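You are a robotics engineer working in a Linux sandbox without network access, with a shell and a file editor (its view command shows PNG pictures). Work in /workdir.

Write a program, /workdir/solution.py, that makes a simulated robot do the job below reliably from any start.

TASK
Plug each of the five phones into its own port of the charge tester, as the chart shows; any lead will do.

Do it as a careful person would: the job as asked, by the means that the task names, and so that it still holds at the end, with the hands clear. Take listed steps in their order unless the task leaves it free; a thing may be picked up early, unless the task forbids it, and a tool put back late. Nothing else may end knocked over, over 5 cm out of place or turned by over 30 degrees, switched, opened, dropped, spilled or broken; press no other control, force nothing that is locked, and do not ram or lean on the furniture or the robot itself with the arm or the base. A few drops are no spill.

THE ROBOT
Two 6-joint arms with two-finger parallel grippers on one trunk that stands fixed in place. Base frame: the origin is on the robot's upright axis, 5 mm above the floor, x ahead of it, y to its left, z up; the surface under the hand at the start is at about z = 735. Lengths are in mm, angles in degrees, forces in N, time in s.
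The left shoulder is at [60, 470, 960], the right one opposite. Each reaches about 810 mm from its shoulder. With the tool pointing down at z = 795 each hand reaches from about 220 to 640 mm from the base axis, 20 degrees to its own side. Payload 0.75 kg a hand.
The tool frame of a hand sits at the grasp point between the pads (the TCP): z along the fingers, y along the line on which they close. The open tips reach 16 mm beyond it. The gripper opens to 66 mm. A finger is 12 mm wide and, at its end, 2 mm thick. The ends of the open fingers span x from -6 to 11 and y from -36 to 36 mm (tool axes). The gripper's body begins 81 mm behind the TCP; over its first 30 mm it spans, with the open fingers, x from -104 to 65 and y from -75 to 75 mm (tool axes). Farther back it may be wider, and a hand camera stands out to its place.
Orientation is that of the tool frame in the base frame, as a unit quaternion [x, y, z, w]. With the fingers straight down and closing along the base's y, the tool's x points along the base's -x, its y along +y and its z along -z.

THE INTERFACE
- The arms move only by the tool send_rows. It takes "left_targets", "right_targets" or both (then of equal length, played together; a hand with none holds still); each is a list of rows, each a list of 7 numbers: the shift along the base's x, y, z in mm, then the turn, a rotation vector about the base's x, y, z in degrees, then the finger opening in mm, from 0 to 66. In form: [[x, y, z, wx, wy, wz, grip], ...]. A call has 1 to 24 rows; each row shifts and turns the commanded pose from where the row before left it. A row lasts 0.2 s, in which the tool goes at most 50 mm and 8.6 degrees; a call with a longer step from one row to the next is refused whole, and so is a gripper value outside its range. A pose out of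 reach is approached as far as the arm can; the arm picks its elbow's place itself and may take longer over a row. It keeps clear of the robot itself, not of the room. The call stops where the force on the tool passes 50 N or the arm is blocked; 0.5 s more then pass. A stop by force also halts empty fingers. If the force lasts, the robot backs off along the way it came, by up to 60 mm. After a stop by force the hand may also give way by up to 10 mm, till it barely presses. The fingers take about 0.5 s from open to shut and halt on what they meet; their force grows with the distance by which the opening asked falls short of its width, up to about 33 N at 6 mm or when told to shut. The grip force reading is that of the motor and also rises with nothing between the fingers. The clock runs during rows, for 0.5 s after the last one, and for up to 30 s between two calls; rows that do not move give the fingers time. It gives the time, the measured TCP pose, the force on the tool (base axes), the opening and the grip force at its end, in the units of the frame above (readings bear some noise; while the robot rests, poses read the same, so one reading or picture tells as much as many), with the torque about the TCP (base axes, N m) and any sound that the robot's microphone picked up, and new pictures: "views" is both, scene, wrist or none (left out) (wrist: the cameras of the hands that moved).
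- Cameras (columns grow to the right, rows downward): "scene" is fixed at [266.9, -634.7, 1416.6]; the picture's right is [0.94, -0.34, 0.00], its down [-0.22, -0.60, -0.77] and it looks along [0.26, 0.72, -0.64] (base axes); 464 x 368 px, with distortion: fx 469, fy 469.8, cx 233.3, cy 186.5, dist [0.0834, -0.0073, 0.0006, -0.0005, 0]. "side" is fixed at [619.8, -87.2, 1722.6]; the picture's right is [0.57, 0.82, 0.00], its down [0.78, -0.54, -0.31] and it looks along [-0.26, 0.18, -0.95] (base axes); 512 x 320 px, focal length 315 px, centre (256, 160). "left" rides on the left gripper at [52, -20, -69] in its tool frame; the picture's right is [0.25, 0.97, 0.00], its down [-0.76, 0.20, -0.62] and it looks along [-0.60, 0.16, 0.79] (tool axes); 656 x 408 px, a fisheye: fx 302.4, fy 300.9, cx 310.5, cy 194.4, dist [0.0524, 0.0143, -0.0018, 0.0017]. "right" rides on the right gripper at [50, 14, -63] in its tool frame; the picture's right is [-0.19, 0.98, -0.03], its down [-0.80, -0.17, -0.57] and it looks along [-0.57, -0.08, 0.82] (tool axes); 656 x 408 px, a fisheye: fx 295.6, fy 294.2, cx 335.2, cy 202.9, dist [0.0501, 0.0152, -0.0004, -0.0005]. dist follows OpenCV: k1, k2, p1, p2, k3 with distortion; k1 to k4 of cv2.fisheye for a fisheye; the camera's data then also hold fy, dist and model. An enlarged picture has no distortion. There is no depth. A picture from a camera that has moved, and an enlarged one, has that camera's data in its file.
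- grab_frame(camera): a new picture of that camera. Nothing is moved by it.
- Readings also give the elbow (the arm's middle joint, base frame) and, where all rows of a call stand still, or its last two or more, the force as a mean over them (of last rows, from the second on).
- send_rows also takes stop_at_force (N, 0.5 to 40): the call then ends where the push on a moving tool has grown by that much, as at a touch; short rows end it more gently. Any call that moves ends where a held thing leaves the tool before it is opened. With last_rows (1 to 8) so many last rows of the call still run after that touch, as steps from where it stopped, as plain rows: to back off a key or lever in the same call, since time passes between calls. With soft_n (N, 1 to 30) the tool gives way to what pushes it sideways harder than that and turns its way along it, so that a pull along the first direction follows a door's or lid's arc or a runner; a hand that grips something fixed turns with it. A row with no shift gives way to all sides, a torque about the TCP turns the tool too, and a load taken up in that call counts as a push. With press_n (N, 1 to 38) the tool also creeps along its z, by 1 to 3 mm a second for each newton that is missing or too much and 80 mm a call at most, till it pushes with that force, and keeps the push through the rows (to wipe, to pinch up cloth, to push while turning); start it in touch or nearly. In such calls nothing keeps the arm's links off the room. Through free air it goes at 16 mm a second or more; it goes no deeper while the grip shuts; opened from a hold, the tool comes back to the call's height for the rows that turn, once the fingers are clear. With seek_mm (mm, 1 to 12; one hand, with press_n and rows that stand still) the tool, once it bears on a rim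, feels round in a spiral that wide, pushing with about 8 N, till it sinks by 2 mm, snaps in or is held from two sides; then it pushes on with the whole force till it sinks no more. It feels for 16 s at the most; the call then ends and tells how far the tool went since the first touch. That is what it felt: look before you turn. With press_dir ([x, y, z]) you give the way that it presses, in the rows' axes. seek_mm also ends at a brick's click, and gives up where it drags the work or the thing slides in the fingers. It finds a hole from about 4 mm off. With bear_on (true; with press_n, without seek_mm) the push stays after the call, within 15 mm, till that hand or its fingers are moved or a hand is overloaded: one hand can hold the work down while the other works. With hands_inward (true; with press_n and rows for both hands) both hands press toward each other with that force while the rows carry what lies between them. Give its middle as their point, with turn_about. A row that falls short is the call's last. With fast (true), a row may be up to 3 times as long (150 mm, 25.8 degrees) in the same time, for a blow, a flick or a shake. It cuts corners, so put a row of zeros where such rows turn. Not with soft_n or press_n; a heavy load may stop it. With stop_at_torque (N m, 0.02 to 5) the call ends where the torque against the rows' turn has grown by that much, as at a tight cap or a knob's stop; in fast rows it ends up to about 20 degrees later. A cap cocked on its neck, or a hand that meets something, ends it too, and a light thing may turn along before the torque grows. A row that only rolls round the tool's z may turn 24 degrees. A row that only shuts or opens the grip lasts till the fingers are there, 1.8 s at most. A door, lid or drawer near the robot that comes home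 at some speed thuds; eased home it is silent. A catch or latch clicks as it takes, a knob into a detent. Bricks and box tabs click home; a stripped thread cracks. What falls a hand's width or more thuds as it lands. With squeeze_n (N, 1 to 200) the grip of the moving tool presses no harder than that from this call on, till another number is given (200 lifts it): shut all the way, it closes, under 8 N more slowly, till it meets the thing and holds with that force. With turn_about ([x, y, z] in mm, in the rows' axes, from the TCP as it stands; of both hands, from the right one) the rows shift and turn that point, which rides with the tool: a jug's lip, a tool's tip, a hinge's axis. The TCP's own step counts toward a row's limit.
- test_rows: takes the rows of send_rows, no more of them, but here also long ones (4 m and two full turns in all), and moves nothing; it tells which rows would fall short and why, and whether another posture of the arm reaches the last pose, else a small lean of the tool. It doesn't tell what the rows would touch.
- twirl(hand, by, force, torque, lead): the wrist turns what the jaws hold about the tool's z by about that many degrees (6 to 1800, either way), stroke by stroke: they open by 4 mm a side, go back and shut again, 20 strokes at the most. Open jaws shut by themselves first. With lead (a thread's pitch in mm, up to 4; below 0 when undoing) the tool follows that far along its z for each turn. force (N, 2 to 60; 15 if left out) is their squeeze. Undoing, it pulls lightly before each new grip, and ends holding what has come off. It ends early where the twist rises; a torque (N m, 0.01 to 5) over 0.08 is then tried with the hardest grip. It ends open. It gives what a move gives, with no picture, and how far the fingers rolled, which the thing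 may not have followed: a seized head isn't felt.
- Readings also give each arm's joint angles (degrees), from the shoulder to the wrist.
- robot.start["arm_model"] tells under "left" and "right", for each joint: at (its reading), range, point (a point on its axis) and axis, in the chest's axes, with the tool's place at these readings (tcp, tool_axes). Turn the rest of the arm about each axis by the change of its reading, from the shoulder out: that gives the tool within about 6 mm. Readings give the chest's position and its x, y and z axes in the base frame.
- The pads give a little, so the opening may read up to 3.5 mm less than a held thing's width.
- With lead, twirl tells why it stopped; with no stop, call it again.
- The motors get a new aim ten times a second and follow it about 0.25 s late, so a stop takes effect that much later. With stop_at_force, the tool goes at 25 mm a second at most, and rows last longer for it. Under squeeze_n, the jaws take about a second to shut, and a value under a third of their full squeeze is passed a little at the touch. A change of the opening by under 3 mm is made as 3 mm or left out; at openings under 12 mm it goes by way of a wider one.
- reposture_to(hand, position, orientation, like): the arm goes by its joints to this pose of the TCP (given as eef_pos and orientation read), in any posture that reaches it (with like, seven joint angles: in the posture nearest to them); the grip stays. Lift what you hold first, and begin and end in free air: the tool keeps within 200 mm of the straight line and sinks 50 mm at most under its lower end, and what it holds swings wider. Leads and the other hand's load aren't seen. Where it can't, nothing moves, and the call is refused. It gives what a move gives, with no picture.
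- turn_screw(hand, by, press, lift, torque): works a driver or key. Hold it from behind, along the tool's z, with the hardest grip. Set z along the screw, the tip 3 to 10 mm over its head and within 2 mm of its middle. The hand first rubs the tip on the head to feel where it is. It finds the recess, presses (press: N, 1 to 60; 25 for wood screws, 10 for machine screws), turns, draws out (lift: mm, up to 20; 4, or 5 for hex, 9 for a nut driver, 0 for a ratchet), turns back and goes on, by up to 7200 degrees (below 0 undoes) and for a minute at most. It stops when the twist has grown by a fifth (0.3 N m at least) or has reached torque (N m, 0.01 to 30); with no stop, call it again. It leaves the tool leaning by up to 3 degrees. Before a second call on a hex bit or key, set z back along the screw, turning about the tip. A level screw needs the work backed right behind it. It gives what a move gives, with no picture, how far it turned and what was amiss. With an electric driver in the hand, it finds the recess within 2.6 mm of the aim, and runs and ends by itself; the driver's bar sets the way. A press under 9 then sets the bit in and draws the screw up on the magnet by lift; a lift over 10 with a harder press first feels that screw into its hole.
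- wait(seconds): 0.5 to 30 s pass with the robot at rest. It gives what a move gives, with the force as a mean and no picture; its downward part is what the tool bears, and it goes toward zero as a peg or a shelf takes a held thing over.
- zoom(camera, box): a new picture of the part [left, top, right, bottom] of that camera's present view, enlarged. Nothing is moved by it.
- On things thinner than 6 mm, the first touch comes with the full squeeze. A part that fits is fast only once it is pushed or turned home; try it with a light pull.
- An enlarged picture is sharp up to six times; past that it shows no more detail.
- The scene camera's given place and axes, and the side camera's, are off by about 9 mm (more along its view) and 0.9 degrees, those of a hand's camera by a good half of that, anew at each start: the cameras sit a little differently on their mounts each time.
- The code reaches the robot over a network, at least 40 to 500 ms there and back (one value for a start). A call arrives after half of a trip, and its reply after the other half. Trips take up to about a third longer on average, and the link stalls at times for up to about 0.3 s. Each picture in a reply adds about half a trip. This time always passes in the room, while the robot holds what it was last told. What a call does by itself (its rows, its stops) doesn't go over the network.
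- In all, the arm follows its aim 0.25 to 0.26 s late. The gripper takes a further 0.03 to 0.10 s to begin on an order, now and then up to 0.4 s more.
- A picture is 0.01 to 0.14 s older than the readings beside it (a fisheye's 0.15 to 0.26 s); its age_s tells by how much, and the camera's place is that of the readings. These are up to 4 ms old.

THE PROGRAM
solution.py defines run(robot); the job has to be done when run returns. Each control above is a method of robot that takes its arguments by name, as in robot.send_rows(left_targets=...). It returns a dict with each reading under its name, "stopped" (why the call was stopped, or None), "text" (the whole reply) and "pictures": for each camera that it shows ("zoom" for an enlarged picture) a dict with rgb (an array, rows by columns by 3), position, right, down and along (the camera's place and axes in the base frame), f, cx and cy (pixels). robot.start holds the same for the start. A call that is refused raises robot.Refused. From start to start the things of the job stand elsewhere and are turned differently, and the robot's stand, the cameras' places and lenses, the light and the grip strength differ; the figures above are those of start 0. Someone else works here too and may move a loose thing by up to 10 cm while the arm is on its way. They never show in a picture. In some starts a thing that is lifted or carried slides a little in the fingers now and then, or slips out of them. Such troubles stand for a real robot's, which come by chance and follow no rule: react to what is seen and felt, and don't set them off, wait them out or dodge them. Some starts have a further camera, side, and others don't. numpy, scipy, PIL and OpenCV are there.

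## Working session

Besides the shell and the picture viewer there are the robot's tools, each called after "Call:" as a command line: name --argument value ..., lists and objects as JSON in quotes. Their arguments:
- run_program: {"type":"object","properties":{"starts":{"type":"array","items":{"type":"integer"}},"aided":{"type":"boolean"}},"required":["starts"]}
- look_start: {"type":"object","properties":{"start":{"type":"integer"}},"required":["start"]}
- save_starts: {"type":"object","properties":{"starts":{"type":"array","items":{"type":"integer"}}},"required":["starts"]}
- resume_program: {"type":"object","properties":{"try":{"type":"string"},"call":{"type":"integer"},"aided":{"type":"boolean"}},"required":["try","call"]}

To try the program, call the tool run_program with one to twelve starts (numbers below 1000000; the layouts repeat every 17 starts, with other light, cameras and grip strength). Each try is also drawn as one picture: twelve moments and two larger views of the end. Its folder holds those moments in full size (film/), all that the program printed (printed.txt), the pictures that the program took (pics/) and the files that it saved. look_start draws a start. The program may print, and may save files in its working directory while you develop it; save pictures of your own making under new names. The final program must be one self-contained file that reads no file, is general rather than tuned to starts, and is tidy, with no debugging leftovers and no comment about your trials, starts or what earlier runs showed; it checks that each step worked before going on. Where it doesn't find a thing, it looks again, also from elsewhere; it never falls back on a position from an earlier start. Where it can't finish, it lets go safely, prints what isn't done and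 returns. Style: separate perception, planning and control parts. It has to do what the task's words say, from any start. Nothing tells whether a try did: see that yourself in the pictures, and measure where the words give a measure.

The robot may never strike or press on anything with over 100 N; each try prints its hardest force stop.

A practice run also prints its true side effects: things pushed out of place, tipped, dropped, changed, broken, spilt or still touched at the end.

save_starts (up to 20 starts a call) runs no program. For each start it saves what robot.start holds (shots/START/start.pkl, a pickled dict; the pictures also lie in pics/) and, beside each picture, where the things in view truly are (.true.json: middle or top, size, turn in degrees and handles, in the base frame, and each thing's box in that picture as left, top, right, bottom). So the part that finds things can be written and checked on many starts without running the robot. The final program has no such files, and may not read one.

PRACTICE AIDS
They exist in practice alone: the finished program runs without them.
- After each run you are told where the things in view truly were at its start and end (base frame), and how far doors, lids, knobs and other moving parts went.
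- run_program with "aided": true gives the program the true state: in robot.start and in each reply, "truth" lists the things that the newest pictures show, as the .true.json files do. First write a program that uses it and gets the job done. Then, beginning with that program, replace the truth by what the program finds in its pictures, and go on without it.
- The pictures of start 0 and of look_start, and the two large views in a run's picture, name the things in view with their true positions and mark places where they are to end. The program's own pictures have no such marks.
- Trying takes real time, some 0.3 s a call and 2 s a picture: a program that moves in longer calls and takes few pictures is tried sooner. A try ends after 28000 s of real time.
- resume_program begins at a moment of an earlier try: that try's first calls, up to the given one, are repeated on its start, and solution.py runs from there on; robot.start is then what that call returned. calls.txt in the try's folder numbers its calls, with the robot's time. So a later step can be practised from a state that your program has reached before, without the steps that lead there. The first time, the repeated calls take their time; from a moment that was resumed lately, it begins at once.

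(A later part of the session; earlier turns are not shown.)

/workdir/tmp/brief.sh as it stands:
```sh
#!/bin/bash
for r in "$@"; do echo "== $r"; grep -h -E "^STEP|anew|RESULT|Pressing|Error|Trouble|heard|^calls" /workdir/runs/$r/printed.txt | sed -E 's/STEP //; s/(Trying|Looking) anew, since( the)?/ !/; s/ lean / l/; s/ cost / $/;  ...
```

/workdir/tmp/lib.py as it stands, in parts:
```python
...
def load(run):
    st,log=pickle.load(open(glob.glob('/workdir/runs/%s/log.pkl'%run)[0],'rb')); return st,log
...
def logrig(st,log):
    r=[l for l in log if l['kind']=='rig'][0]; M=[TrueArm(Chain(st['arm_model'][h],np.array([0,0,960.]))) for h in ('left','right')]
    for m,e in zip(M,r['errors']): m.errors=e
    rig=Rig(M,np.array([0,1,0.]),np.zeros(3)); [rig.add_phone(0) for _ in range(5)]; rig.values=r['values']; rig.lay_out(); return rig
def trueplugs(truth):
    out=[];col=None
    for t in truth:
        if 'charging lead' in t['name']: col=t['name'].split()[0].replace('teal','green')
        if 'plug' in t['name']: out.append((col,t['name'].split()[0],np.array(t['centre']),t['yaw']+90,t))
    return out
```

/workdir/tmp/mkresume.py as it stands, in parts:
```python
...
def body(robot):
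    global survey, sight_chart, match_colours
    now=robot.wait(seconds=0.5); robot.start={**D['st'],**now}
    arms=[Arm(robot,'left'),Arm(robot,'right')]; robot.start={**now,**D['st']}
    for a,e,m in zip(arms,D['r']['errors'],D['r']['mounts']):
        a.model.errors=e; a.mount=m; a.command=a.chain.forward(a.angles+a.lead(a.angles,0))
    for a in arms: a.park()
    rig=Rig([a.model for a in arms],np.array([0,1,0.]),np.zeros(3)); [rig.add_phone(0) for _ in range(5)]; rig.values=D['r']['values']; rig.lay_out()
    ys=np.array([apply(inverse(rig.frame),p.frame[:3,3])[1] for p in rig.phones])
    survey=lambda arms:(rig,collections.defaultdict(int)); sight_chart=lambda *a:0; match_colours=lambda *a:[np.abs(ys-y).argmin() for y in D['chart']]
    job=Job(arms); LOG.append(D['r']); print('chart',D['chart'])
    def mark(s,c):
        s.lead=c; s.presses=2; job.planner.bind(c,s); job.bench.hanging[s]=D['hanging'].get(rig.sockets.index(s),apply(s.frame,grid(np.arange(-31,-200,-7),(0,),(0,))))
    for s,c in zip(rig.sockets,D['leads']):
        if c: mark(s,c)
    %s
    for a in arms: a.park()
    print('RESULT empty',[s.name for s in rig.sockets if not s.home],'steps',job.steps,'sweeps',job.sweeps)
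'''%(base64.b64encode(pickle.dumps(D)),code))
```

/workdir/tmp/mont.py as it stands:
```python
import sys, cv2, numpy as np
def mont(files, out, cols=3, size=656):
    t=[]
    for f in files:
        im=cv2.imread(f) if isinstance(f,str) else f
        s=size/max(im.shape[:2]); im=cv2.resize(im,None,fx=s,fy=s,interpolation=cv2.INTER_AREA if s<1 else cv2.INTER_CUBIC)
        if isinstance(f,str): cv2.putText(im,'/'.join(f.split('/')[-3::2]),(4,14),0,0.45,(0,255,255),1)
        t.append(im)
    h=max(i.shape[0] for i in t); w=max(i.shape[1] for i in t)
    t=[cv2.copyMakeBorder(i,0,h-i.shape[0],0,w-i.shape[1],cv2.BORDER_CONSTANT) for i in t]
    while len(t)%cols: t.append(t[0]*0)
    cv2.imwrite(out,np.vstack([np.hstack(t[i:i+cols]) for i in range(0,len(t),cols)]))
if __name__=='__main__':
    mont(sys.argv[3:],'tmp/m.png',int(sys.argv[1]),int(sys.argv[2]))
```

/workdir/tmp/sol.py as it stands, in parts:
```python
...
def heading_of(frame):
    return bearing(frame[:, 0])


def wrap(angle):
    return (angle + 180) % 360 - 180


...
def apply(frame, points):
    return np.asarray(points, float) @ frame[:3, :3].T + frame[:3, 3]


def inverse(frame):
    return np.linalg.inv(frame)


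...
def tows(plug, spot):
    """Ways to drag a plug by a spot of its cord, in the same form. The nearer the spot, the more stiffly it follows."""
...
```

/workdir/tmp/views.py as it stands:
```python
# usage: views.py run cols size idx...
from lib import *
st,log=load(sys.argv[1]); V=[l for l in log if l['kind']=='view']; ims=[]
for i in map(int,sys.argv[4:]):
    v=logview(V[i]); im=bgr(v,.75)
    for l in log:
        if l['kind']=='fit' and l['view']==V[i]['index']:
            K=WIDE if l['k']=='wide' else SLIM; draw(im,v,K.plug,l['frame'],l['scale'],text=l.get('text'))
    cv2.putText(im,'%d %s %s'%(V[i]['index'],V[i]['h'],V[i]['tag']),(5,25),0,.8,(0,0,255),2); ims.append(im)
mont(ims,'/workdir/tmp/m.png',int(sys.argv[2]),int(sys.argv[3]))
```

Call:
run_program --starts '[143,144,145,146,147,148,149,150,151,152,156,159]' --aided true

```text
start 143: the program ran to its end; ended at 1253 s after 609 calls; force stops 0; side effects: none; picture: runs/028_start143/film.png
truly, at the start (base frame, mm): white charging lead middle [347.0, 316.0, 747.0]; wide lead plug middle [428.0, 361.0, 747.0], turned -36.0 degrees; slim lead plug middle [466.0, 374.0, 747.0], turned -49.0 degrees; blue charging lead middle [320.0, 152.0, 745.0]; wide lead plug middle [395.0, 207.0, 747.0], turned -80.0 degrees; slim lead plug middle [467.0, 198.0, 747.0], turned -93.0 degrees; black charging lead middle [343.0, 67.0, 746.0]; wide lead plug middle [430.0, 132.0, 747.0], turned -109.0 degrees; slim lead plug middle [475.0, 97.0, 747.0], turned -87.0 degrees; teal charging lead middle [348.0, 25.0, 745.0]; wide lead plug middle [473.0, 76.0, 747.0], turned -91.0 degrees; slim lead plug middle [479.0, 6.0, 747.0], turned -92.0 degrees; purple charging lead middle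 [376.0, -41.0, 746.0]; wide lead plug middle [501.0, -45.0, 747.0], turned -82.0 degrees; slim lead plug middle [504.0, -19.0, 747.0], turned -97.0 degrees; cased phone middle [604.0, -25.0, 783.0], turned -88.0 degrees
truly, at the end (base frame, mm): white charging lead middle [418.0, 267.0, 767.0]; wide lead plug middle [510.0, 140.0, 786.0], turned -88.0 degrees; slim lead plug middle [505.0, 406.0, 782.0], turned -86.0 degrees; blue charging lead middle [413.0, 215.0, 762.0]; wide lead plug middle [508.0, 172.0, 785.0], turned -89.0 degrees; slim lead plug middle [509.0, 327.0, 782.0], turned -87.0 degrees; black charging lead middle [405.0, 153.0, 761.0]; wide lead plug middle [513.0, 75.0, 785.0], turned -88.0 degrees; slim lead plug middle [512.0, 246.0, 782.0], turned -86.0 degrees; teal charging lead middle [393.0, -11.0, 761.0]; wide lead plug middle [515.0, 43.0, 785.0], turned -88.0 degrees; slim lead plug middle [523.0, -29.0, 782.0], turned -87.0 degrees; purple charging lead middle [437.0, -10.0, 772.0]; wide lead plug middle [512.0, 107.0, 785.0], turned -87.0 degrees; slim lead plug middle [525.0, -109.0, 783.0], turned -88.0 degrees; screenless phone middle [518.0, -357.0, 760.0], turned -110.0 degrees

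start 144: the program ran to its end; ended at 1126 s after 533 calls; force stops 0; side effects: none; picture: runs/028_start144/film.png
truly, at the start (base frame, mm): white charging lead middle [345.0, 259.0, 750.0]; wide lead plug middle [423.0, 368.0, 752.0], turned -45.0 degrees; slim lead plug middle [452.0, 334.0, 751.0], turned -45.0 degrees; blue charging lead middle [329.0, 250.0, 752.0]; wide lead plug middle [456.0, 254.0, 752.0], turned -55.0 degrees; slim lead plug middle [440.0, 194.0, 751.0], turned -104.0 degrees; black charging lead middle [281.0, 97.0, 750.0]; wide lead plug middle [409.0, 165.0, 752.0], turned -67.0 degrees; slim lead plug middle [394.0, 118.0, 751.0], turned -68.0 degrees; teal charging lead middle [336.0, 31.0, 750.0]; wide lead plug middle [456.0, 89.0, 752.0], turned -74.0 degrees; slim lead plug middle [466.0, 46.0, 751.0], turned -74.0 degrees; purple charging lead middle [296.0, 22.0, 752.0]; wide lead plug middle [429.0, 58.0, 752.0], turned -82.0 degrees; slim lead plug middle [421.0, 4.0, 752.0], turned -92.0 degrees; cased phone middle [604.0, 5.0, 788.0], turned -82.0 degrees
truly, at the end (base frame, mm): white charging lead middle [390.0, 281.0, 772.0]; wide lead plug middle [491.0, 160.0, 791.0], turned -81.0 degrees; slim lead plug middle [462.0, 424.0, 787.0], turned -80.0 degrees; blue charging lead middle [370.0, 256.0, 766.0]; wide lead plug middle [487.0, 193.0, 791.0], turned -82.0 degrees; slim lead plug middle [473.0, 344.0, 787.0], turned -82.0 degrees; black charging lead middle [383.0, 169.0, 769.0]; wide lead plug middle [501.0, 94.0, 791.0], turned -82.0 degrees; slim lead plug middle [484.0, 264.0, 787.0], turned -81.0 degrees; teal charging lead middle [393.0, -11.0, 767.0]; wide lead plug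 middle [506.0, 60.0, 791.0], turned -82.0 degrees; slim lead plug middle [522.0, -7.0, 787.0], turned -82.0 degrees; purple charging lead middle [399.0, -1.0, 767.0]; wide lead plug middle [495.0, 127.0, 791.0], turned -81.0 degrees; slim lead plug middle [533.0, -87.0, 787.0], turned -83.0 degrees; cased phone middle [544.0, 436.0, 788.0], turned -82.0 degrees

start 145: the program ran to its end; ended at 1633 s after 623 calls; force stops 0; side effects: none; picture: runs/028_start145/film.png
truly, at the start (base frame, mm): white charging lead middle [294.0, 202.0, 743.0]; wide lead plug middle [389.0, 187.0, 743.0], turned -127.0 degrees; slim lead plug middle [424.0, 168.0, 744.0], turned -144.0 degrees; blue charging lead middle [373.0, 75.0, 741.0]; wide lead plug middle [507.0, 77.0, 743.0], turned -73.0 degrees; slim lead plug middle [456.0, -12.0, 743.0], turned -159.0 degrees; black charging lead middle [293.0, -26.0, 743.0]; wide lead plug middle [409.0, 63.0, 747.0], turned -26.0 degrees; slim lead plug middle [410.0, -55.0, 743.0], turned -97.0 degrees; teal charging lead middle [306.0, -117.0, 742.0]; wide lead plug middle [441.0, -64.0, 743.0], turned -49.0 degrees; slim lead plug middle [408.0, -185.0, 743.0], turned -104.0 degrees; purple charging lead middle [327.0, -289.0, 741.0]; wide lead plug middle [443.0, -214.0, 743.0], turned -56.0 degrees; slim lead plug middle [455.0, -315.0, 743.0], turned -101.0 degrees; cased phone middle [585.0, -207.0, 778.0], turned -94.0 degrees
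truly, at the end (base frame, mm): white charging lead middle [476.0, 63.0, 776.0]; wide lead plug middle [515.0, -33.0, 779.0], turned -99.0 degrees; slim lead plug middle [536.0, 233.0, 778.0], turned -91.0 degrees; blue charging lead middle [416.0, 85.0, 756.0]; wide lead plug middle [517.0, -3.0, 779.0], turned -97.0 degrees; slim lead plug middle [531.0, 154.0, 778.0], turned -95.0 degrees; black charging lead middle [423.0, -27.0, 762.0]; wide lead plug middle [510.0, -96.0, 779.0], turned -95.0 degrees; slim lead plug middle [523.0, 74.0, 778.0], turned -94.0 degrees; teal charging lead middle [395.0, -115.0, 754.0]; wide lead plug middle [508.0, -126.0, 779.0], turned -94.0 degrees; slim lead plug middle [503.0, -200.0, 778.0], turned -98.0 degrees; purple charging lead middle [394.0, -152.0, 758.0]; wide lead plug middle [512.0, -64.0, 779.0], turned -96.0 degrees; slim lead plug middle [497.0, -281.0, 778.0], turned -96.0 degrees; screenless phone middle [425.0, -573.0, 756.0], turned -85.0 degrees

start 146: the program ran to its end; ended at 1329 s after 638 calls; force stops 0; side effects: none; picture: runs/028_start146/film.png
truly, at the start (base frame, mm): white charging lead middle [370.0, 162.0, 748.0]; wide lead plug middle [426.0, 78.0, 750.0], turned -86.0 degrees; slim lead plug middle [452.0, 64.0, 750.0], turned -170.0 degrees; blue charging lead middle [356.0, -30.0, 748.0]; wide lead plug middle [488.0, 6.0, 750.0], turned -98.0 degrees; slim lead plug middle [476.0, -42.0, 749.0], turned -65.0 degrees; black charging lead middle [285.0, -162.0, 748.0]; wide lead plug middle [396.0, -126.0, 750.0], turned -85.0 degrees; slim lead plug middle [414.0, -152.0, 750.0], turned -82.0 degrees; teal charging lead middle [304.0, -219.0, 749.0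]; wide lead plug middle [437.0, -204.0, 750.0], turned -95.0 degrees; slim lead plug middle [429.0, -248.0, 749.0], turned -92.0 degrees; purple charging lead middle [317.0, -291.0, 750.0]; wide lead plug middle [431.0, -294.0, 750.0], turned -99.0 degrees; slim lead plug middle [451.0, -315.0, 749.0], turned -73.0 degrees; cased phone middle [597.0, -56.0, 785.0], turned -102.0 degrees
truly, at the end (base frame, mm): white charging lead middle [446.0, -11.0, 778.0]; wide lead plug middle [490.0, -142.0, 788.0], turned -102.0 degrees; slim lead plug middle [549.0, 117.0, 785.0], turned -97.0 degrees; blue charging lead middle [422.0, -40.0, 768.0]; wide lead plug middle [496.0, -110.0, 789.0], turned -102.0 degrees; slim lead plug middle [533.0, 39.0, 785.0], turned -101.0 degrees; black charging lead middle [392.0, -111.0, 763.0]; wide lead plug middle [476.0, -206.0, 789.0], turned -103.0 degrees; slim lead plug middle [516.0, -40.0, 785.0], turned -101.0 degrees; teal charging lead middle [367.0, -212.0, 762.0]; wide lead plug middle [470.0, -238.0, 788.0], turned -102.0 degrees; slim lead plug middle [461.0, -309.0, 785.0], turned -103.0 degrees; purple charging lead middle [353.0, -255.0, 766.0]; wide lead plug middle [483.0, -175.0, 789.0], turned -101.0 degrees; slim lead plug middle [445.0, -388.0, 785.0], turned -102.0 degrees; cased phone middle [525.0, -404.0, 785.0], turned -102.0 degrees

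start 147: the program ran to its end; ended at 1576 s after 724 calls; force stops 2, the hardest at 50 N; side effects: none; picture: runs/028_start147/film.png
truly, at the start (base frame, mm): white charging lead middle [444.0, 76.0, 746.0]; wide lead plug middle [546.0, 90.0, 747.0], turned -66.0 degrees; slim lead plug middle [573.0, 55.0, 747.0], turned -101.0 degrees; blue charging lead middle [362.0, 24.0, 745.0]; wide lead plug middle [467.0, -44.0, 747.0], turned -101.0 degrees; slim lead plug middle [459.0, -58.0, 746.0], turned -114.0 degrees; black charging lead middle [373.0, -105.0, 745.0]; wide lead plug middle [505.0, -112.0, 747.0], turned -103.0 degrees; slim lead plug middle [493.0, -155.0, 746.0], turned -103.0 degrees; teal charging lead middle [367.0, -223.0, 746.0]; wide lead plug middle [475.0, -174.0, 747.0], turned -63.0 degrees; slim lead plug middle [506.0, -238.0, 746.0], turned -89.0 degrees; purple charging lead middle [419.0, -290.0, 745.0]; wide lead plug middle [526.0, -360.0, 747.0], turned -142.0 degrees; slim lead plug middle [470.0, -410.0, 746.0], turned -177.0 degrees; cased phone middle [592.0, -422.0, 782.0], turned -102.0 degrees
truly, at the end (base frame, mm): white charging lead middle [501.0, -16.0, 764.0]; wide lead plug middle [560.0, -163.0, 783.0], turned -101.0 degrees; slim lead plug middle [616.0, 99.0, 782.0], turned -101.0 degrees; blue charging lead middle [477.0, -26.0, 759.0]; wide lead plug middle [566.0, -133.0, 783.0], turned -101.0 degrees; slim lead plug middle [599.0, 21.0, 782.0], turned -101.0 degrees; black charging lead middle [460.0, -117.0, 761.0]; wide lead plug middle [548.0, -223.0, 783.0], turned -103.0 degrees; slim lead plug middle [581.0, -58.0, 782.0], turned -95.0 degrees; teal charging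 lead middle [417.0, -250.0, 760.0]; wide lead plug middle [542.0, -254.0, 783.0], turned -101.0 degrees; slim lead plug middle [529.0, -327.0, 782.0], turned -102.0 degrees; purple charging lead middle [419.0, -280.0, 762.0]; wide lead plug middle [554.0, -193.0, 783.0], turned -101.0 degrees; slim lead plug middle [513.0, -405.0, 782.0], turned -102.0 degrees; cased phone middle [593.0, -422.0, 782.0], turned -102.0 degrees

start 148: the program ran to its end; ended at 1570 s after 678 calls; force stops 0; side effects: none; picture: runs/028_start148/film.png
truly, at the start (base frame, mm): white charging lead middle [286.0, 121.0, 743.0]; wide lead plug middle [415.0, 152.0, 745.0], turned -75.0 degrees; slim lead plug middle [401.0, 107.0, 745.0], turned -90.0 degrees; blue charging lead middle [372.0, 15.0, 743.0]; wide lead plug middle [510.0, 45.0, 745.0], turned -63.0 degrees; slim lead plug middle [483.0, -37.0, 745.0], turned -99.0 degrees; black charging lead middle [359.0, -61.0, 743.0]; wide lead plug middle [464.0, -60.0, 745.0], turned -113.0 degrees; slim lead plug middle [501.0, -113.0, 745.0], turned -103.0 degrees; teal charging lead middle [321.0, -151.0, 743.0]; wide lead plug middle [457.0, -181.0, 745.0], turned -105.0 degrees; slim lead plug middle [412.0, -238.0, 745.0], turned -113.0 degrees; purple charging lead middle [341.0, -369.0, 743.0]; wide lead plug middle [463.0, -319.0, 745.0], turned -56.0 degrees; slim lead plug middle [466.0, -397.0, 745.0], turned -80.0 degrees; cased phone middle [587.0, -355.0, 782.0], turned -93.0 degrees
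truly, at the end (base frame, mm): white charging lead middle [435.0, 46.0, 769.0]; wide lead plug middle [516.0, -103.0, 781.0], turned -92.0 degrees; slim lead plug middle [527.0, 169.0, 782.0], turned -92.0 degrees; blue charging lead middle [408.0, 10.0, 762.0]; wide lead plug middle [518.0, -72.0, 781.0], turned -93.0 degrees; slim lead plug middle [522.0, 85.0, 783.0], turned -93.0 degrees; black charging lead middle [407.0, -76.0, 758.0]; wide lead plug middle [514.0, -164.0, 781.0], turned -93.0 degrees; slim lead plug middle [518.0, 1.0, 782.0], turned -90.0 degrees; teal charging lead middle [382.0, -232.0, 758.0]; wide lead plug middle [512.0, -194.0, 781.0], turned -92.0 degrees; slim lead plug middle [505.0, -268.0, 782.0], turned -91.0 degrees; purple charging lead middle [391.0, -235.0, 762.0]; wide lead plug middle [515.0, -133.0, 781.0], turned -92.0 degrees; slim lead plug middle [500.0, -351.0, 782.0], turned -93.0 degrees; cased phone middle [587.0, -355.0, 782.0], turned -93.0 degrees

start 149: the program ran to its end; ended at 954 s after 478 calls; force stops 0; side effects: none; picture: runs/028_start149/film.png
truly, at the start (base frame, mm): white charging lead middle [405.0, 278.0, 747.0]; wide lead plug middle [406.0, 397.0, 745.0], turned -15.0 degrees; slim lead plug middle [477.0, 401.0, 744.0], turned -39.0 degrees; blue charging lead middle [342.0, 206.0, 745.0]; wide lead plug middle [446.0, 291.0, 745.0], turned -62.0 degrees; slim lead plug middle [463.0, 251.0, 744.0], turned -64.0 degrees; black charging lead middle [318.0, 232.0, 744.0]; wide lead plug middle [450.0, 192.0, 746.0], turned -107.0 degrees; slim lead plug middle [417.0, 157.0, 745.0], turned -116.0 degrees; teal charging lead middle [309.0, 112.0, 744.0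]; wide lead plug middle [450.0, 115.0, 745.0], turned -89.0 degrees; slim lead plug middle [418.0, 74.0, 744.0], turned -86.0 degrees; purple charging lead middle [373.0, -84.0, 743.0]; wide lead plug middle [509.0, -51.0, 745.0], turned -71.0 degrees; slim lead plug middle [493.0, -84.0, 744.0], turned -77.0 degrees; cased phone middle [598.0, -29.0, 780.0], turned -86.0 degrees
truly, at the end (base frame, mm): white charging lead middle [408.0, 263.0, 766.0]; wide lead plug middle [497.0, 135.0, 785.0], turned -86.0 degrees; slim lead plug middle [490.0, 400.0, 780.0], turned -85.0 degrees; blue charging lead middle [384.0, 241.0, 760.0]; wide lead plug middle [495.0, 169.0, 785.0], turned -87.0 degrees; slim lead plug middle [495.0, 321.0, 780.0], turned -86.0 degrees; black charging lead middle [392.0, 154.0, 763.0]; wide lead plug middle [502.0, 68.0, 785.0], turned -86.0 degrees; slim lead plug middle [500.0, 242.0, 780.0], turned -86.0 degrees; teal charging lead middle [385.0, 0.0, 758.0]; wide lead plug middle [504.0, 35.0, 785.0], turned -86.0 degrees; slim lead plug middle [518.0, -35.0, 779.0], turned -86.0 degrees; purple charging lead middle [395.0, -14.0, 762.0]; wide lead plug middle [499.0, 102.0, 785.0], turned -86.0 degrees; slim lead plug middle [523.0, -112.0, 780.0], turned -86.0 degrees; silicone pad middle [503.0, -487.0, 756.0], turned -110.0 degrees

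start 150: the program ran to its end; ended at 1601 s after 670 calls; force stops 1, the hardest at 50 N; side effects: none; picture: runs/028_start150/film.png
truly, at the start (base frame, mm): white charging lead middle [406.0, 167.0, 751.0]; wide lead plug middle [520.0, 239.0, 753.0], turned -64.0 degrees; slim lead plug middle [538.0, 147.0, 753.0], turned -103.0 degrees; blue charging lead middle [301.0, 105.0, 751.0]; wide lead plug middle [436.0, 67.0, 753.0], turned -129.0 degrees; slim lead plug middle [403.0, 73.0, 753.0], turned -95.0 degrees; black charging lead middle [345.0, -39.0, 756.0]; wide lead plug middle [454.0, 19.0, 754.0], turned -34.0 degrees; slim lead plug middle [464.0, -36.0, 755.0], turned -113.0 degrees; teal charging lead middle [361.0, -49.0, 753.0]; wide lead plug middle [435.0, -99.0, 754.0], turned -139.0 degrees; slim lead plug middle [462.0, -174.0, 753.0], turned -137.0 degrees; purple charging lead middle [325.0, -315.0, 751.0]; wide lead plug middle [415.0, -250.0, 753.0], turned -83.0 degrees; slim lead plug middle [447.0, -252.0, 753.0], turned -65.0 degrees; cased phone middle [589.0, -216.0, 789.0], turned -96.0 degrees
truly, at the end (base frame, mm): white charging lead middle [458.0, 99.0, 772.0]; wide lead plug middle [526.0, -43.0, 788.0], turned -95.0 degrees; slim lead plug middle [551.0, 226.0, 789.0], turned -95.0 degrees; blue charging lead middle [428.0, 77.0, 764.0]; wide lead plug middle [529.0, -13.0, 788.0], turned -96.0 degrees; slim lead plug middle [544.0, 145.0, 789.0], turned -96.0 degrees; black charging lead middle [426.0, -1.0, 769.0]; wide lead plug middle [519.0, -103.0, 788.0], turned -97.0 degrees; slim lead plug middle [535.0, 63.0, 789.0], turned -96.0 degrees; teal charging lead middle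 [388.0, -154.0, 766.0]; wide lead plug middle [516.0, -132.0, 788.0], turned -96.0 degrees; slim lead plug middle [506.0, -208.0, 789.0], turned -96.0 degrees; purple charging lead middle [395.0, -167.0, 769.0]; wide lead plug middle [522.0, -73.0, 788.0], turned -96.0 degrees; slim lead plug middle [498.0, -289.0, 789.0], turned -96.0 degrees; screenless phone middle [498.0, -501.0, 765.0], turned -127.0 degrees

start 151: the program ran to its end; ended at 1630 s after 670 calls; force stops 0; side effects: none; picture: runs/028_start151/film.png
truly, at the start (base frame, mm): white charging lead middle [351.0, 361.0, 732.0]; wide lead plug middle [476.0, 421.0, 735.0], turned -86.0 degrees; slim lead plug middle [475.0, 350.0, 734.0], turned -53.0 degrees; blue charging lead middle [355.0, 178.0, 734.0]; wide lead plug middle [459.0, 255.0, 736.0], turned -24.0 degrees; slim lead plug middle [437.0, 243.0, 734.0], turned 4.0 degrees; black charging lead middle [346.0, 118.0, 734.0]; wide lead plug middle [456.0, 171.0, 735.0], turned -32.0 degrees; slim lead plug middle [470.0, 139.0, 734.0], turned -64.0 degrees; teal charging lead middle [297.0, 80.0, 734.0]; wide lead plug middle [433.0, 89.0, 735.0], turned -95.0 degrees; slim lead plug middle [420.0, 55.0, 735.0], turned -90.0 degrees; purple charging lead middle [379.0, 12.0, 733.0]; wide lead plug middle [509.0, -13.0, 735.0], turned -109.0 degrees; slim lead plug middle [493.0, -54.0, 734.0], turned -109.0 degrees; cased phone middle [604.0, 341.0, 772.0], turned -87.0 degrees
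truly, at the end (base frame, mm): white charging lead middle [430.0, 283.0, 754.0]; wide lead plug middle [525.0, 151.0, 774.0], turned -87.0 degrees; slim lead plug middle [514.0, 420.0, 772.0], turned -86.0 degrees; blue charging lead middle [428.0, 229.0, 749.0]; wide lead plug middle [523.0, 185.0, 774.0], turned -87.0 degrees; slim lead plug middle [518.0, 335.0, 771.0], turned -80.0 degrees; black charging lead middle [428.0, 155.0, 751.0]; wide lead plug middle [528.0, 84.0, 773.0], turned -86.0 degrees; slim lead plug middle [523.0, 253.0, 771.0], turned -86.0 degrees; teal charging lead middle [420.0, 59.0, 750.0]; wide lead plug middle [531.0, 51.0, 774.0], turned -87.0 degrees; slim lead plug middle [538.0, -17.0, 771.0], turned -87.0 degrees; purple charging lead middle [418.0, 3.0, 750.0]; wide lead plug middle [527.0, 118.0, 774.0], turned -86.0 degrees; slim lead plug middle [543.0, -100.0, 771.0], turned -86.0 degrees; screenless phone middle [565.0, -378.0, 746.0], turned -89.0 degrees

start 152: the program ran to its end; ended at 2663 s after 958 calls; force stops 0; side effects: none; picture: runs/028_start152/film.png
truly, at the start (base frame, mm): white charging lead middle [370.0, 178.0, 747.0]; wide lead plug middle [504.0, 223.0, 748.0], turned -66.0 degrees; slim lead plug middle [483.0, 170.0, 747.0], turned -67.0 degrees; blue charging lead middle [386.0, 113.0, 746.0]; wide lead plug middle [528.0, 118.0, 748.0], turned -97.0 degrees; slim lead plug middle [471.0, 6.0, 747.0], turned -139.0 degrees; black charging lead middle [293.0, 46.0, 745.0]; wide lead plug middle [411.0, -42.0, 748.0], turned -137.0 degrees; slim lead plug middle [344.0, -49.0, 747.0], turned -146.0 degrees; teal charging lead middle [301.0, -122.0, 745.0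]; wide lead plug middle [401.0, -108.0, 748.0], turned -118.0 degrees; slim lead plug middle [440.0, -118.0, 747.0], turned -57.0 degrees; purple charging lead middle [281.0, -170.0, 747.0]; wide lead plug middle [420.0, -178.0, 748.0], turned -86.0 degrees; slim lead plug middle [365.0, -268.0, 747.0], turned -138.0 degrees; cased phone middle [589.0, 35.0, 782.0], turned -105.0 degrees
truly, at the end (base frame, mm): white charging lead middle [428.0, 114.0, 766.0]; wide lead plug middle [481.0, -51.0, 783.0], turned -106.0 degrees; slim lead plug middle [551.0, 207.0, 782.0], turned -104.0 degrees; blue charging lead middle [386.0, 88.0, 763.0]; wide lead plug middle [489.0, -21.0, 783.0], turned -107.0 degrees; slim lead plug middle [361.0, 78.0, 749.0], turned 162.0 degrees; black charging lead middle [392.0, 27.0, 762.0]; wide lead plug middle [466.0, -108.0, 782.0], turned -107.0 degrees; slim lead plug middle [511.0, 55.0, 782.0], turned -105.0 degrees; teal charging lead middle [327.0, -148.0, 760.0]; wide lead plug middle [458.0, -138.0, 783.0], turned -105.0 degrees; slim lead plug middle [440.0, -213.0, 782.0], turned -105.0 degrees; purple charging lead middle [333.0, -156.0, 764.0]; wide lead plug middle [473.0, -80.0, 782.0], turned -104.0 degrees; slim lead plug middle [420.0, -288.0, 782.0], turned -105.0 degrees; cased phone middle [498.0, -309.0, 782.0], turned -105.0 degrees

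start 156: the program ran to its end; ended at 4942 s after 2076 calls; force stops 0; side effects: none; picture: runs/028_start156/film.png
truly, at the start (base frame, mm): white charging lead middle [407.0, 241.0, 737.0]; wide lead plug middle [508.0, 362.0, 739.0], turned -40.0 degrees; slim lead plug middle [506.0, 267.0, 738.0], turned -38.0 degrees; blue charging lead middle [360.0, 130.0, 738.0]; wide lead plug middle [496.0, 120.0, 739.0], turned -90.0 degrees; slim lead plug middle [479.0, 147.0, 738.0], turned -96.0 degrees; black charging lead middle [298.0, 28.0, 740.0]; wide lead plug middle [416.0, 71.0, 739.0], turned -98.0 degrees; slim lead plug middle [423.0, 26.0, 739.0], turned -109.0 degrees; teal charging lead middle [275.0, -38.0, 738.0]; wide lead plug middle [428.0, -7.0, 739.0], turned -91.0 degrees; slim lead plug middle [364.0, -115.0, 738.0], turned -69.0 degrees; purple charging lead middle [386.0, -200.0, 737.0]; wide lead plug middle [490.0, -124.0, 739.0], turned -62.0 degrees; slim lead plug middle [512.0, -199.0, 738.0], turned -126.0 degrees; cased phone middle [586.0, -126.0, 774.0], turned -90.0 degrees
truly, at the end (base frame, mm): white charging lead middle [404.0, 169.0, 755.0]; wide lead plug middle [494.0, 47.0, 779.0], turned -94.0 degrees; slim lead plug middle [505.0, 307.0, 774.0], turned -82.0 degrees; blue charging lead middle [385.0, 162.0, 752.0]; wide lead plug middle [495.0, 80.0, 779.0], turned -91.0 degrees; slim lead plug middle [505.0, 230.0, 773.0], turned -87.0 degrees; black charging lead middle [355.0, 31.0, 749.0]; wide lead plug middle [494.0, -22.0, 779.0], turned -93.0 degrees; slim lead plug middle [408.0, 64.0, 742.0], turned -139.0 degrees; teal charging lead middle [375.0, -101.0, 752.0];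 wide lead plug middle [495.0, -56.0, 779.0], turned -90.0 degrees; slim lead plug middle [505.0, -126.0, 774.0], turned -90.0 degrees; purple charging lead middle [383.0, -105.0, 755.0]; wide lead plug middle [495.0, 11.0, 779.0], turned -90.0 degrees; slim lead plug middle [505.0, -204.0, 774.0], turned -91.0 degrees; screenless phone middle [495.0, -499.0, 751.0], turned -94.0 degrees

start 159: the program ran to its end; ended at 1473 s after 613 calls; force stops 0; side effects: none; picture: runs/028_start159/film.png
truly, at the start (base frame, mm): white charging lead middle [353.0, 203.0, 737.0]; wide lead plug middle [452.0, 292.0, 740.0], turned -109.0 degrees; slim lead plug middle [497.0, 140.0, 739.0], turned -84.0 degrees; blue charging lead middle [352.0, 97.0, 738.0]; wide lead plug middle [486.0, 116.0, 740.0], turned -79.0 degrees; slim lead plug middle [465.0, 69.0, 739.0], turned -125.0 degrees; black charging lead middle [289.0, 66.0, 738.0]; wide lead plug middle [422.0, 14.0, 740.0], turned -113.0 degrees; slim lead plug middle [358.0, -36.0, 739.0], turned -117.0 degrees; teal charging lead middle [375.0, -106.0, 738.0]; wide lead plug middle [488.0, -21.0, 740.0], turned -60.0 degrees; slim lead plug middle [483.0, -117.0, 739.0], turned -120.0 degrees; purple charging lead middle [369.0, -324.0, 737.0]; wide lead plug middle [474.0, -237.0, 740.0], turned -51.0 degrees; slim lead plug middle [506.0, -360.0, 739.0], turned -106.0 degrees; cased phone middle [582.0, 93.0, 776.0], turned -86.0 degrees
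truly, at the end (base frame, mm): white charging lead middle [405.0, 112.0, 759.0]; wide lead plug middle [505.0, -17.0, 777.0], turned -89.0 degrees; slim lead plug middle [485.0, 251.0, 776.0], turned -82.0 degrees; blue charging lead middle [384.0, 87.0, 753.0]; wide lead plug middle [503.0, 14.0, 777.0], turned -86.0 degrees; slim lead plug middle [491.0, 169.0, 775.0], turned -83.0 degrees; black charging lead middle [394.0, -3.0, 755.0]; wide lead plug middle [510.0, -80.0, 777.0], turned -87.0 degrees; slim lead plug middle [498.0, 86.0, 776.0], turned -84.0 degrees; teal charging lead middle [404.0, -199.0, 754.0]; wide lead plug middle [512.0, -113.0, 777.0], turned -85.0 degrees; slim lead plug middle [519.0, -183.0, 776.0], turned -86.0 degrees; purple charging lead middle [400.0, -167.0, 755.0]; wide lead plug middle [507.0, -49.0, 777.0], turned -85.0 degrees; slim lead plug middle [525.0, -266.0, 776.0], turned -86.0 degrees; rear shell middle [484.0, 529.0, 738.0], turned -85.0 degrees
```

```bash
cd /workdir/runs && for d in 028_*; do echo "${d#028_start} $(grep -h ^RESULT $d/printed.txt | sed -E 's/ \[\(.*//; s/RESULT empty//') $(grep -h ^calls $d/printed.txt) anew $(grep -c anew $d/printed.txt) press $(grep -c ^Pressing $d/printed.txt) skew $(grep -c SKEW $d/printed.txt) pop $(grep -c 'pop' <(grep heard $d/printed.txt))"; done
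```

```text
143  [] steps 20 sweeps 1 calls 609 real 1763 cpu 228 sim 1253 anew 0 press 3 skew 0 pop 0
144  [] steps 16 sweeps 1 calls 533 real 1550 cpu 142 sim 1126 anew 1 press 0 skew 0 pop 0
145  [] steps 23 sweeps 2 calls 623 real 2292 cpu 384 sim 1632 anew 4 press 1 skew 0 pop 1
146  [] steps 22 sweeps 1 calls 638 real 1855 cpu 243 sim 1329 anew 0 press 2 skew 0 pop 0
147  [] steps 24 sweeps 1 calls 724 real 2174 cpu 309 sim 1576 anew 2 press 5 skew 1 pop 0
148  [] steps 20 sweeps 1 calls 678 real 1898 cpu 183 sim 1570 anew 1 press 1 skew 0 pop 0
149  [] steps 15 sweeps 1 calls 478 real 1407 cpu 174 sim 954 anew 0 press 0 skew 1 pop 0
150  [] steps 23 sweeps 1 calls 670 real 2077 cpu 249 sim 1601 anew 1 press 2 skew 2 pop 0
151  [] steps 26 sweeps 2 calls 670 real 2261 cpu 353 sim 1630 anew 2 press 1 skew 1 pop 0
152  ['the phone for port 1'] steps 35 sweeps 12 calls 958 real 3728 cpu 1076 sim 2663 anew 9 press 3 skew 0 pop 2
156  ['the phone for port 4'] steps 41 sweeps 12 calls 2076 real 7623 cpu 1252 sim 4942 anew 27 press 13 skew 1 pop 1
159  [] steps 20 sweeps 2 calls 613 real 1984 cpu 265 sim 1473 anew 1 press 0 skew 2 pop 0
```

```bash
cd /workdir && cp -r src src_v7; W=90 tmp/brief.sh 028_start152; W=90 tmp/brief.sh 028_start156 | head -48
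```

```text
== 028_start152
0 v40 purple-s.53 (-66,-210,-33) r b l28 $0.1>ph3
1 v45 black-s.54 (-143,-5,-40) l b l28 $3.5>ph4
2 v51 purple-w.65 (-35,-107,16) r b l22 $4.7>(-50,-181,-11)
3 v55 green-s.57 (-33,-44,44) r b l28 [14. 16.] $0.7>ph5
4 v61 green-w.63 (-65,-38,5) r b l28 $1.1>p5
5 v66 black-w.59 (-65,12,-57) r b l16 $1.2>p4
6 v71 purple-w.64 (-42,-179,-10) r b l28 $1.9>p3
7 v76 white-w.56 (-57,298,36) l b l22 $5.7>(-78,334,48)
8 v80 white-s.50 (-61,244,32) l b l28 $0.3>ph2
9 v85 white-w.57 (-47,349,21) l b l34 $3.7>p2
10 v90 blue-w.66 (-5,201,14) l cord@-43 l12 $4.1>(-22,182,8)
11 v92 blue-s.57 (-33,82,-30) l b l22 $1.1>ph1
12 v98 blue-w.64 (-9,189,0) l cord@-43 l25 [12. 16.] $40.5>(-46,251,26)
13 v105 blue-w.48 (-11,220,-16) l cord@-43 l12 $9.3>(-57,236,5)
 ! a finger did not get down beside the blue wide plug.
14 v114 blue-w.50 (-49,294,40) l cord@-107 l0 $10.7>(-89,295,40)
   [call 474] ['heard: pop']
 P ph 3 home.
 P ph 4 home.
 P ph 1 home.
 ! fingers closed to 0.0 mm on the blue slim plug.
18 v136 blue-w.66 (-107,318,57) l b l28 $8.3>p1
19 v149 blue-s.36 (-120,112,-133) l cord@-66 l12 $14.0>(-108,177,-148)
 ! fingers closed to 0.0 mm on the blue slim plug.
20 v151 blue-s.53 (-125,109,-120) l cord@-72 l0 $9.7>(-162,134,-133)
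 ! fingers closed to 0.0 mm on the blue slim plug.
21 v154 blue-s.56 (-129,105,-109) l cord@-44 l25 [16.  4.] $17.6>(-166,136,-138)
22 v156 blue-s.53 (-145,119,-129) l body@0 l10 [3. 6.] $28.7>(-176,154,-165)
23 v159 blue-s.35 (-170,112,-134) l cord@-53 l38 [10. 16.] $19.0>(-187,157,-154)
   [call 692] ['heard: pop']
27 v177 white-w.56 (-53,50,-17) l cord@-41 l12 $7.8>(-84,67,-25)
28 v178 white-w.49 (-97,56,-35) l b l28 $4.6>p2
29 v184 blue-s.31 (-150,103,-89) r cord@-60 l38 $19.6>(-177,143,-97)
 ! a finger did not get down beside the blue slim plug.
30 v186 blue-s.39 (-149,99,-84) l cord@-85 l12 $18.4>(-174,160,-84)
31 v200 blue-s.34 (-161,131,129) l body@0 l22 [4. 3.] $31.1>(-120,118,112)
 ! blue slim plug is not where it seemed to be.
32 v215 blue-s.21 (-160,130,126) l b l10 [3. 5.] $30.7>ph1
 ! blue slim plug is not where it seemed to be.
33 v217 blue-s.31! (-167,133,43) l b l16 [2. 5.] $15.2>ph1
 ! blue slim plug is not where it seemed to be.
34 v220 blue-s.38! (-167,133,43) l b l16 [1. 5.] $11.4>ph1
 ! fingers closed to 0.0 mm on the blue slim plug.
RESULT empty ['ph 1'] steps 35 sweeps 12
calls 958 real 3728 cpu 1076 sim 2663
== 028_start156
0 v41 purple-s.58 (5,-210,-35) r cord@-41 l12 $-1.0>(-16,-199,-29)
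1 v44 white-s.52 (0,256,52) l cord@-43 l12 $-0.3>(-6,188,28)
2 v46 purple-s.62 (-13,-191,-18) r b l28 $0.2>ph3
3 v51 blue-s.66 (-25,133,-7) l b l28 [9. 9.] $1.0>ph1
4 v56 purple-w.69 (-42,-147,23) r b l22 $3.9>(-49,-169,17)
5 v60 green-s.63 (-141,-126,20) r b l28 $1.0>ph5
6 v65 green-w.72 (-76,-17,0) r b l28 [14. 16.] $1.3>p5
7 v70 purple-w.72 (-47,-168,16) r b l34 $2.8>p3
8 v75 white-s.52 (4,172,30) l cord@-43 l0 $2.3>(-28,191,41)
9 v77 blue-w.71 (-25,117,-31) l b l28 $2.6>p1
10 v82 black-s.55 (-80,14,-16) l b l28 $1.0>ph4
11 v90 white-w.45 (-4,345,39) l cord@-44 l12 $4.7>(-29,354,47)
12 v92 white-s.46 (-15,180,12) l cord@-43 l25 $0.5>(-39,175,10)
13 v93 white-s.44 (-38,170,9) l b l28 $0.6>ph2
14 v98 white-w.46 (-31,350,35) l b l28 $11.9>p2
15 v119 black-w.28 (-45,59,-73) l cord@-95 l12 $22.1>(-99,47,-73)
16 v128 black-w.48 (-58,63,-40) l cord@-72 l0 [15. 16.] $14.2>(-105,63,-43)
17 v129 black-w.60 (-103,67,-40) l b l40 $3.4>p4 SKEW15
 P ph 4 home.
 ! fingers closed to 0.0 mm on the black slim plug.
21 v152 black-s.45 (-62,140,3) l b l22 $0.1>ph4
 ! a finger did not get down beside the black slim plug.
22 v155 black-s.49 (-63,139,1) l b l34 $2.6>ph4
 ! black slim plug does not go into ph 4.
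   [call 734] ['heard: pop']
 P ph 4 home.
 ! fingers closed to 0.0 mm on the black slim plug.
26 v178 black-s.34 (-66,183,42) l b l16 $2.5>ph4
 ! black slim plug does not go into ph 4.
 P ph 4 home.
 ! fingers closed to 0.0 mm on the black slim plug.
27 v192 black-s.44 (-109,270,77) l b l40 $0.7>ph4
 ! black slim plug does not go into ph 4.
 P ph 4 home.
 ! fingers closed to 0.0 mm on the black slim plug.
28 v206 black-s.54 (-146,234,93) l b l45 $0.7>ph4
 ! black slim plug does not go into ph 4.
 P ph 4 home.
 ! fingers closed to 0.0 mm on the black slim plug.
29 v223 black-s.52 (-120,236,84) l b l28 $1.6>ph4
 ! black slim plug does not go into ph 4.
 P ph 4 home.
 ! fingers closed to 0.0 mm on the black slim plug.
30 v237 black-s.43 (-108,248,64) l b l22 $1.6>ph4
 ! black slim plug does not go into ph 4.
 P ph 4 home.
 ! fingers closed to 0.0 mm on the black slim plug.
```

```bash
cd /workdir/tmp && grep -E "seat 1[34][0-9] the phone for port 4|stray 1[34]" ../runs/028_start156/printed.txt; python3 - <<'EOF'
from lib import *
st,log=load('028_start156'); last=None
for x in log:
    if x['kind']=='view' and 80<x['index']<180:
        t=[(list(p[2]),p[3],p[4]['tilt']) for p in trueplugs(x['truth']) if p[0]=='black' and p[1]=='slim']
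        if len(t)==1 and (last is None or np.linalg.norm(np.subtract(t[0][0],last))>4): print(x['index'],x['tag'],np.array(t[0][0]),t[0][1:]); last=t[0][0]
EOF
python3 views.py 028_start156 4 300 86 118 127 128 141 142 151 152
```

```text
   seat 140 the phone for port 4 None False
   stray 141 q 0.30 None
81 look_down [425.  26. 739.] (-17.0, 89)
84 sight [484. 142. 771.] (-1.0, 91)
85 sight_seat [505. 151. 774.] (0.0, 90)
119 look_down [443. 149. 745.] (3.0, 107)
157 sight [481. 140. 775.] (0.0, 90)
158 sight [478. 166. 813.] (0.0, 89)
159 sight [488. 147. 775.] (2.0, 93)
162 sight [480. 166. 816.] (1.0, 88)
163 sight [483. 144. 774.] (2.0, 88)
165 sight_seat [439. 194. 741.] (41.0, 79)
```

View /workdir/tmp/m.png

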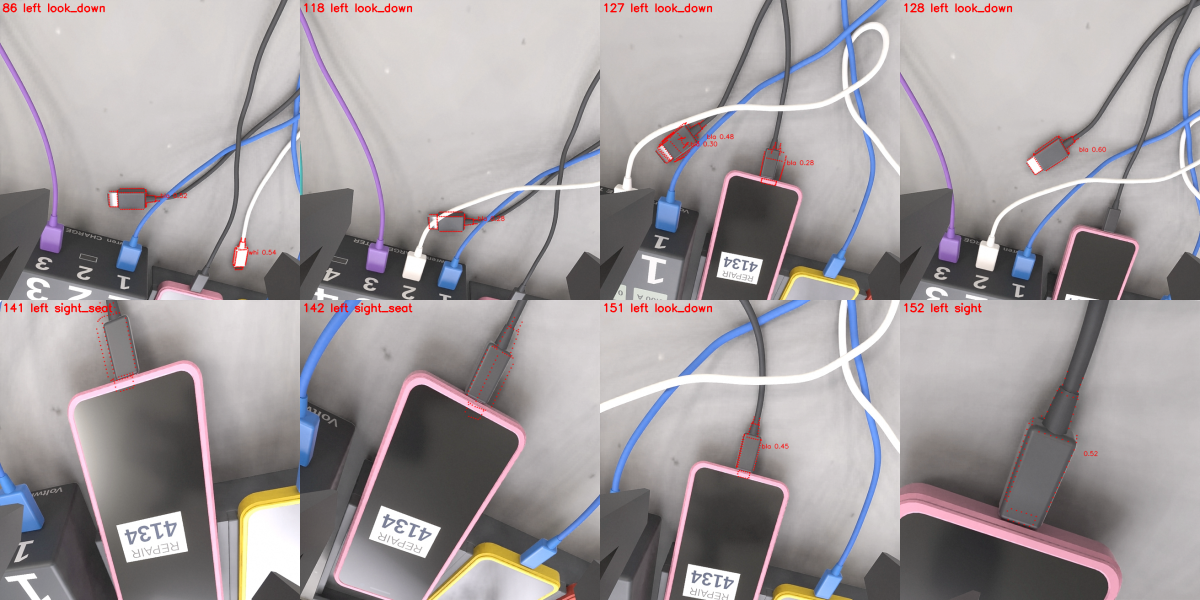

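```bash
cd /workdir/tmp
cat > t75.py <<'EOF'
from lib import *
import re
R=[]
for f in sorted(glob.glob('/workdir/runs/02[128]_*/log.pkl')):
    run=f.split('/')[3]; st,log=load(run); rig=logrig(st,log); I=inverse(rig.frame)
    S=[l for l in log if l['kind']=='step']; T={int(l.split()[1]):l for l in open(f.replace('log.pkl','printed.txt')) if l.startswith('STEP')}
    for k,a in enumerate(S):
        t=T[a['n']].split()
        if t[5]!='slim' or 'phone' not in t: continue
        c=t[4]; get=lambda l,kind:[I@p['frame'] for p in l['plugs'] if p['colour']==c and p['k']==kind and p['merit']>.4]
        nxt=[b for b in S[k+1:] if T[b['n']].split()[4]==c][:1]
        if not nxt or T[nxt[0]['n']].split()[5]!='wide' or not(get(a,'wide') and get(a,'slim') and get(nxt[0],'wide')): continue
        w0,w1,s0=get(a,'wide')[0],get(nxt[0],'wide')[0],get(a,'slim')[0]; m=apply(I,a['arrow'][1])
        tt=T[nxt[0]['n']]
        R.append((int(run[9:]),a['n'],*w0[:2,3],heading_of(w0),*(m-s0[:3,3])[:2]-(12,0),*(w1-w0)[:2,3],wrap(heading_of(w1)-heading_of(w0)),m[1],float(re.search(r'cost (\S+)',tt)[1]),'REST' in tt))
R=np.array(R); np.save('drag.npy',R); print(len(R))
for lo,hi in ((-30,20),(20,45),(45,70),(70,100),(100,200)):
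    m=(R[:,5]>=lo)&(R[:,5]<hi); print('slim dx',lo,hi,m.sum(),'wide dx',np.percentile(R[m,7],[10,50,75,90]).round(),'dy',np.percentile(R[m,8],[10,50,90]).round())
A=np.c_[R[:,5:7],np.ones(len(R))]
for c in (7,8,9): k=np.linalg.lstsq(A,R[:,c],rcond=None)[0]; print(c,k,'sd %.1f -> %.1f'%(R[:,c].std(),(R[:,c]-A@k).std()))
print('run n  wx wy wh  sdx sdy  dx dy dh  my cost rest'); print(R[(R[:,11]>8)].round().astype(int))
EOF
python3 t75.py
```

```text
168
slim dx -30 20 16 wide dx [-22.   4.   9.  13.] dy [-16.  -2.  12.]
slim dx 20 45 53 wide dx [-9.  1.  9. 20.] dy [-2.  2. 11.]
slim dx 45 70 38 wide dx [-2.  8. 20. 31.] dy [-7.  2. 44.]
slim dx 70 100 30 wide dx [ 1. 12. 36. 62.] dy [-4.  2. 52.]
slim dx 100 200 31 wide dx [-6.  8. 31. 65.] dy [-7.  2. 15.]
7 [0.13 0.04 1.04] sd 19.4 -> 18.3
8 [0.01 0.02 4.8 ] sd 18.4 -> 18.3
9 [-0.07 -0.15 -0.61] sd 23.9 -> 20.2
run n  wx wy wh  sdx sdy  dx dy dh  my cost rest
[[ 101   11  -36  170    4   31  133   24    5  -12  219   13    1]
 [ 109    0  -30 -153    5   17  -90    5  -12   44 -217   19    1]
 [ 112    4 -193  164  -56   82   78   12   -1  -28  299   11    1]
 [ 112   14  -78  150    5  123   41   -5   -8   12  219    8    0]
 [ 116    9 -114  -81  -71   89   37  -13   52  -14  301   12    0]
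 [ 117   14  -59  -61  -67  159   46    5    5   -2 -135   18    1]
 [ 122    8  -90   61   -7   79  125   44    0  -67  140    9    1]
 [ 122    9  -21  348   33   36  118   -2   -1   -8  298   12    0]
 [ 126    0  -28 -153    4   16  -90    8  -19   38 -217   29    1]
 [ 135   11  -18  181    9   28  136   -3    2  -16  219   41    1]
 [ 143    0  -29 -152    6   16  -91   13  -19   35 -217   29    1]
 [ 147    5 -177  -13  -72   56   64   20   76  -18  299   14    1]
 [ 147    8 -133  137   -2  120  108   67  -24  -39  219   14    1]
 [ 150    6  -54  303   20   67  -33   16    7  -20  301   16    1]
 [ 152   11  -22  184   13   25  136   13    5  -13  219   40    1]
 [ 156   13  -31  350   37   36  128    0    0   -1  298   12    0]]
```

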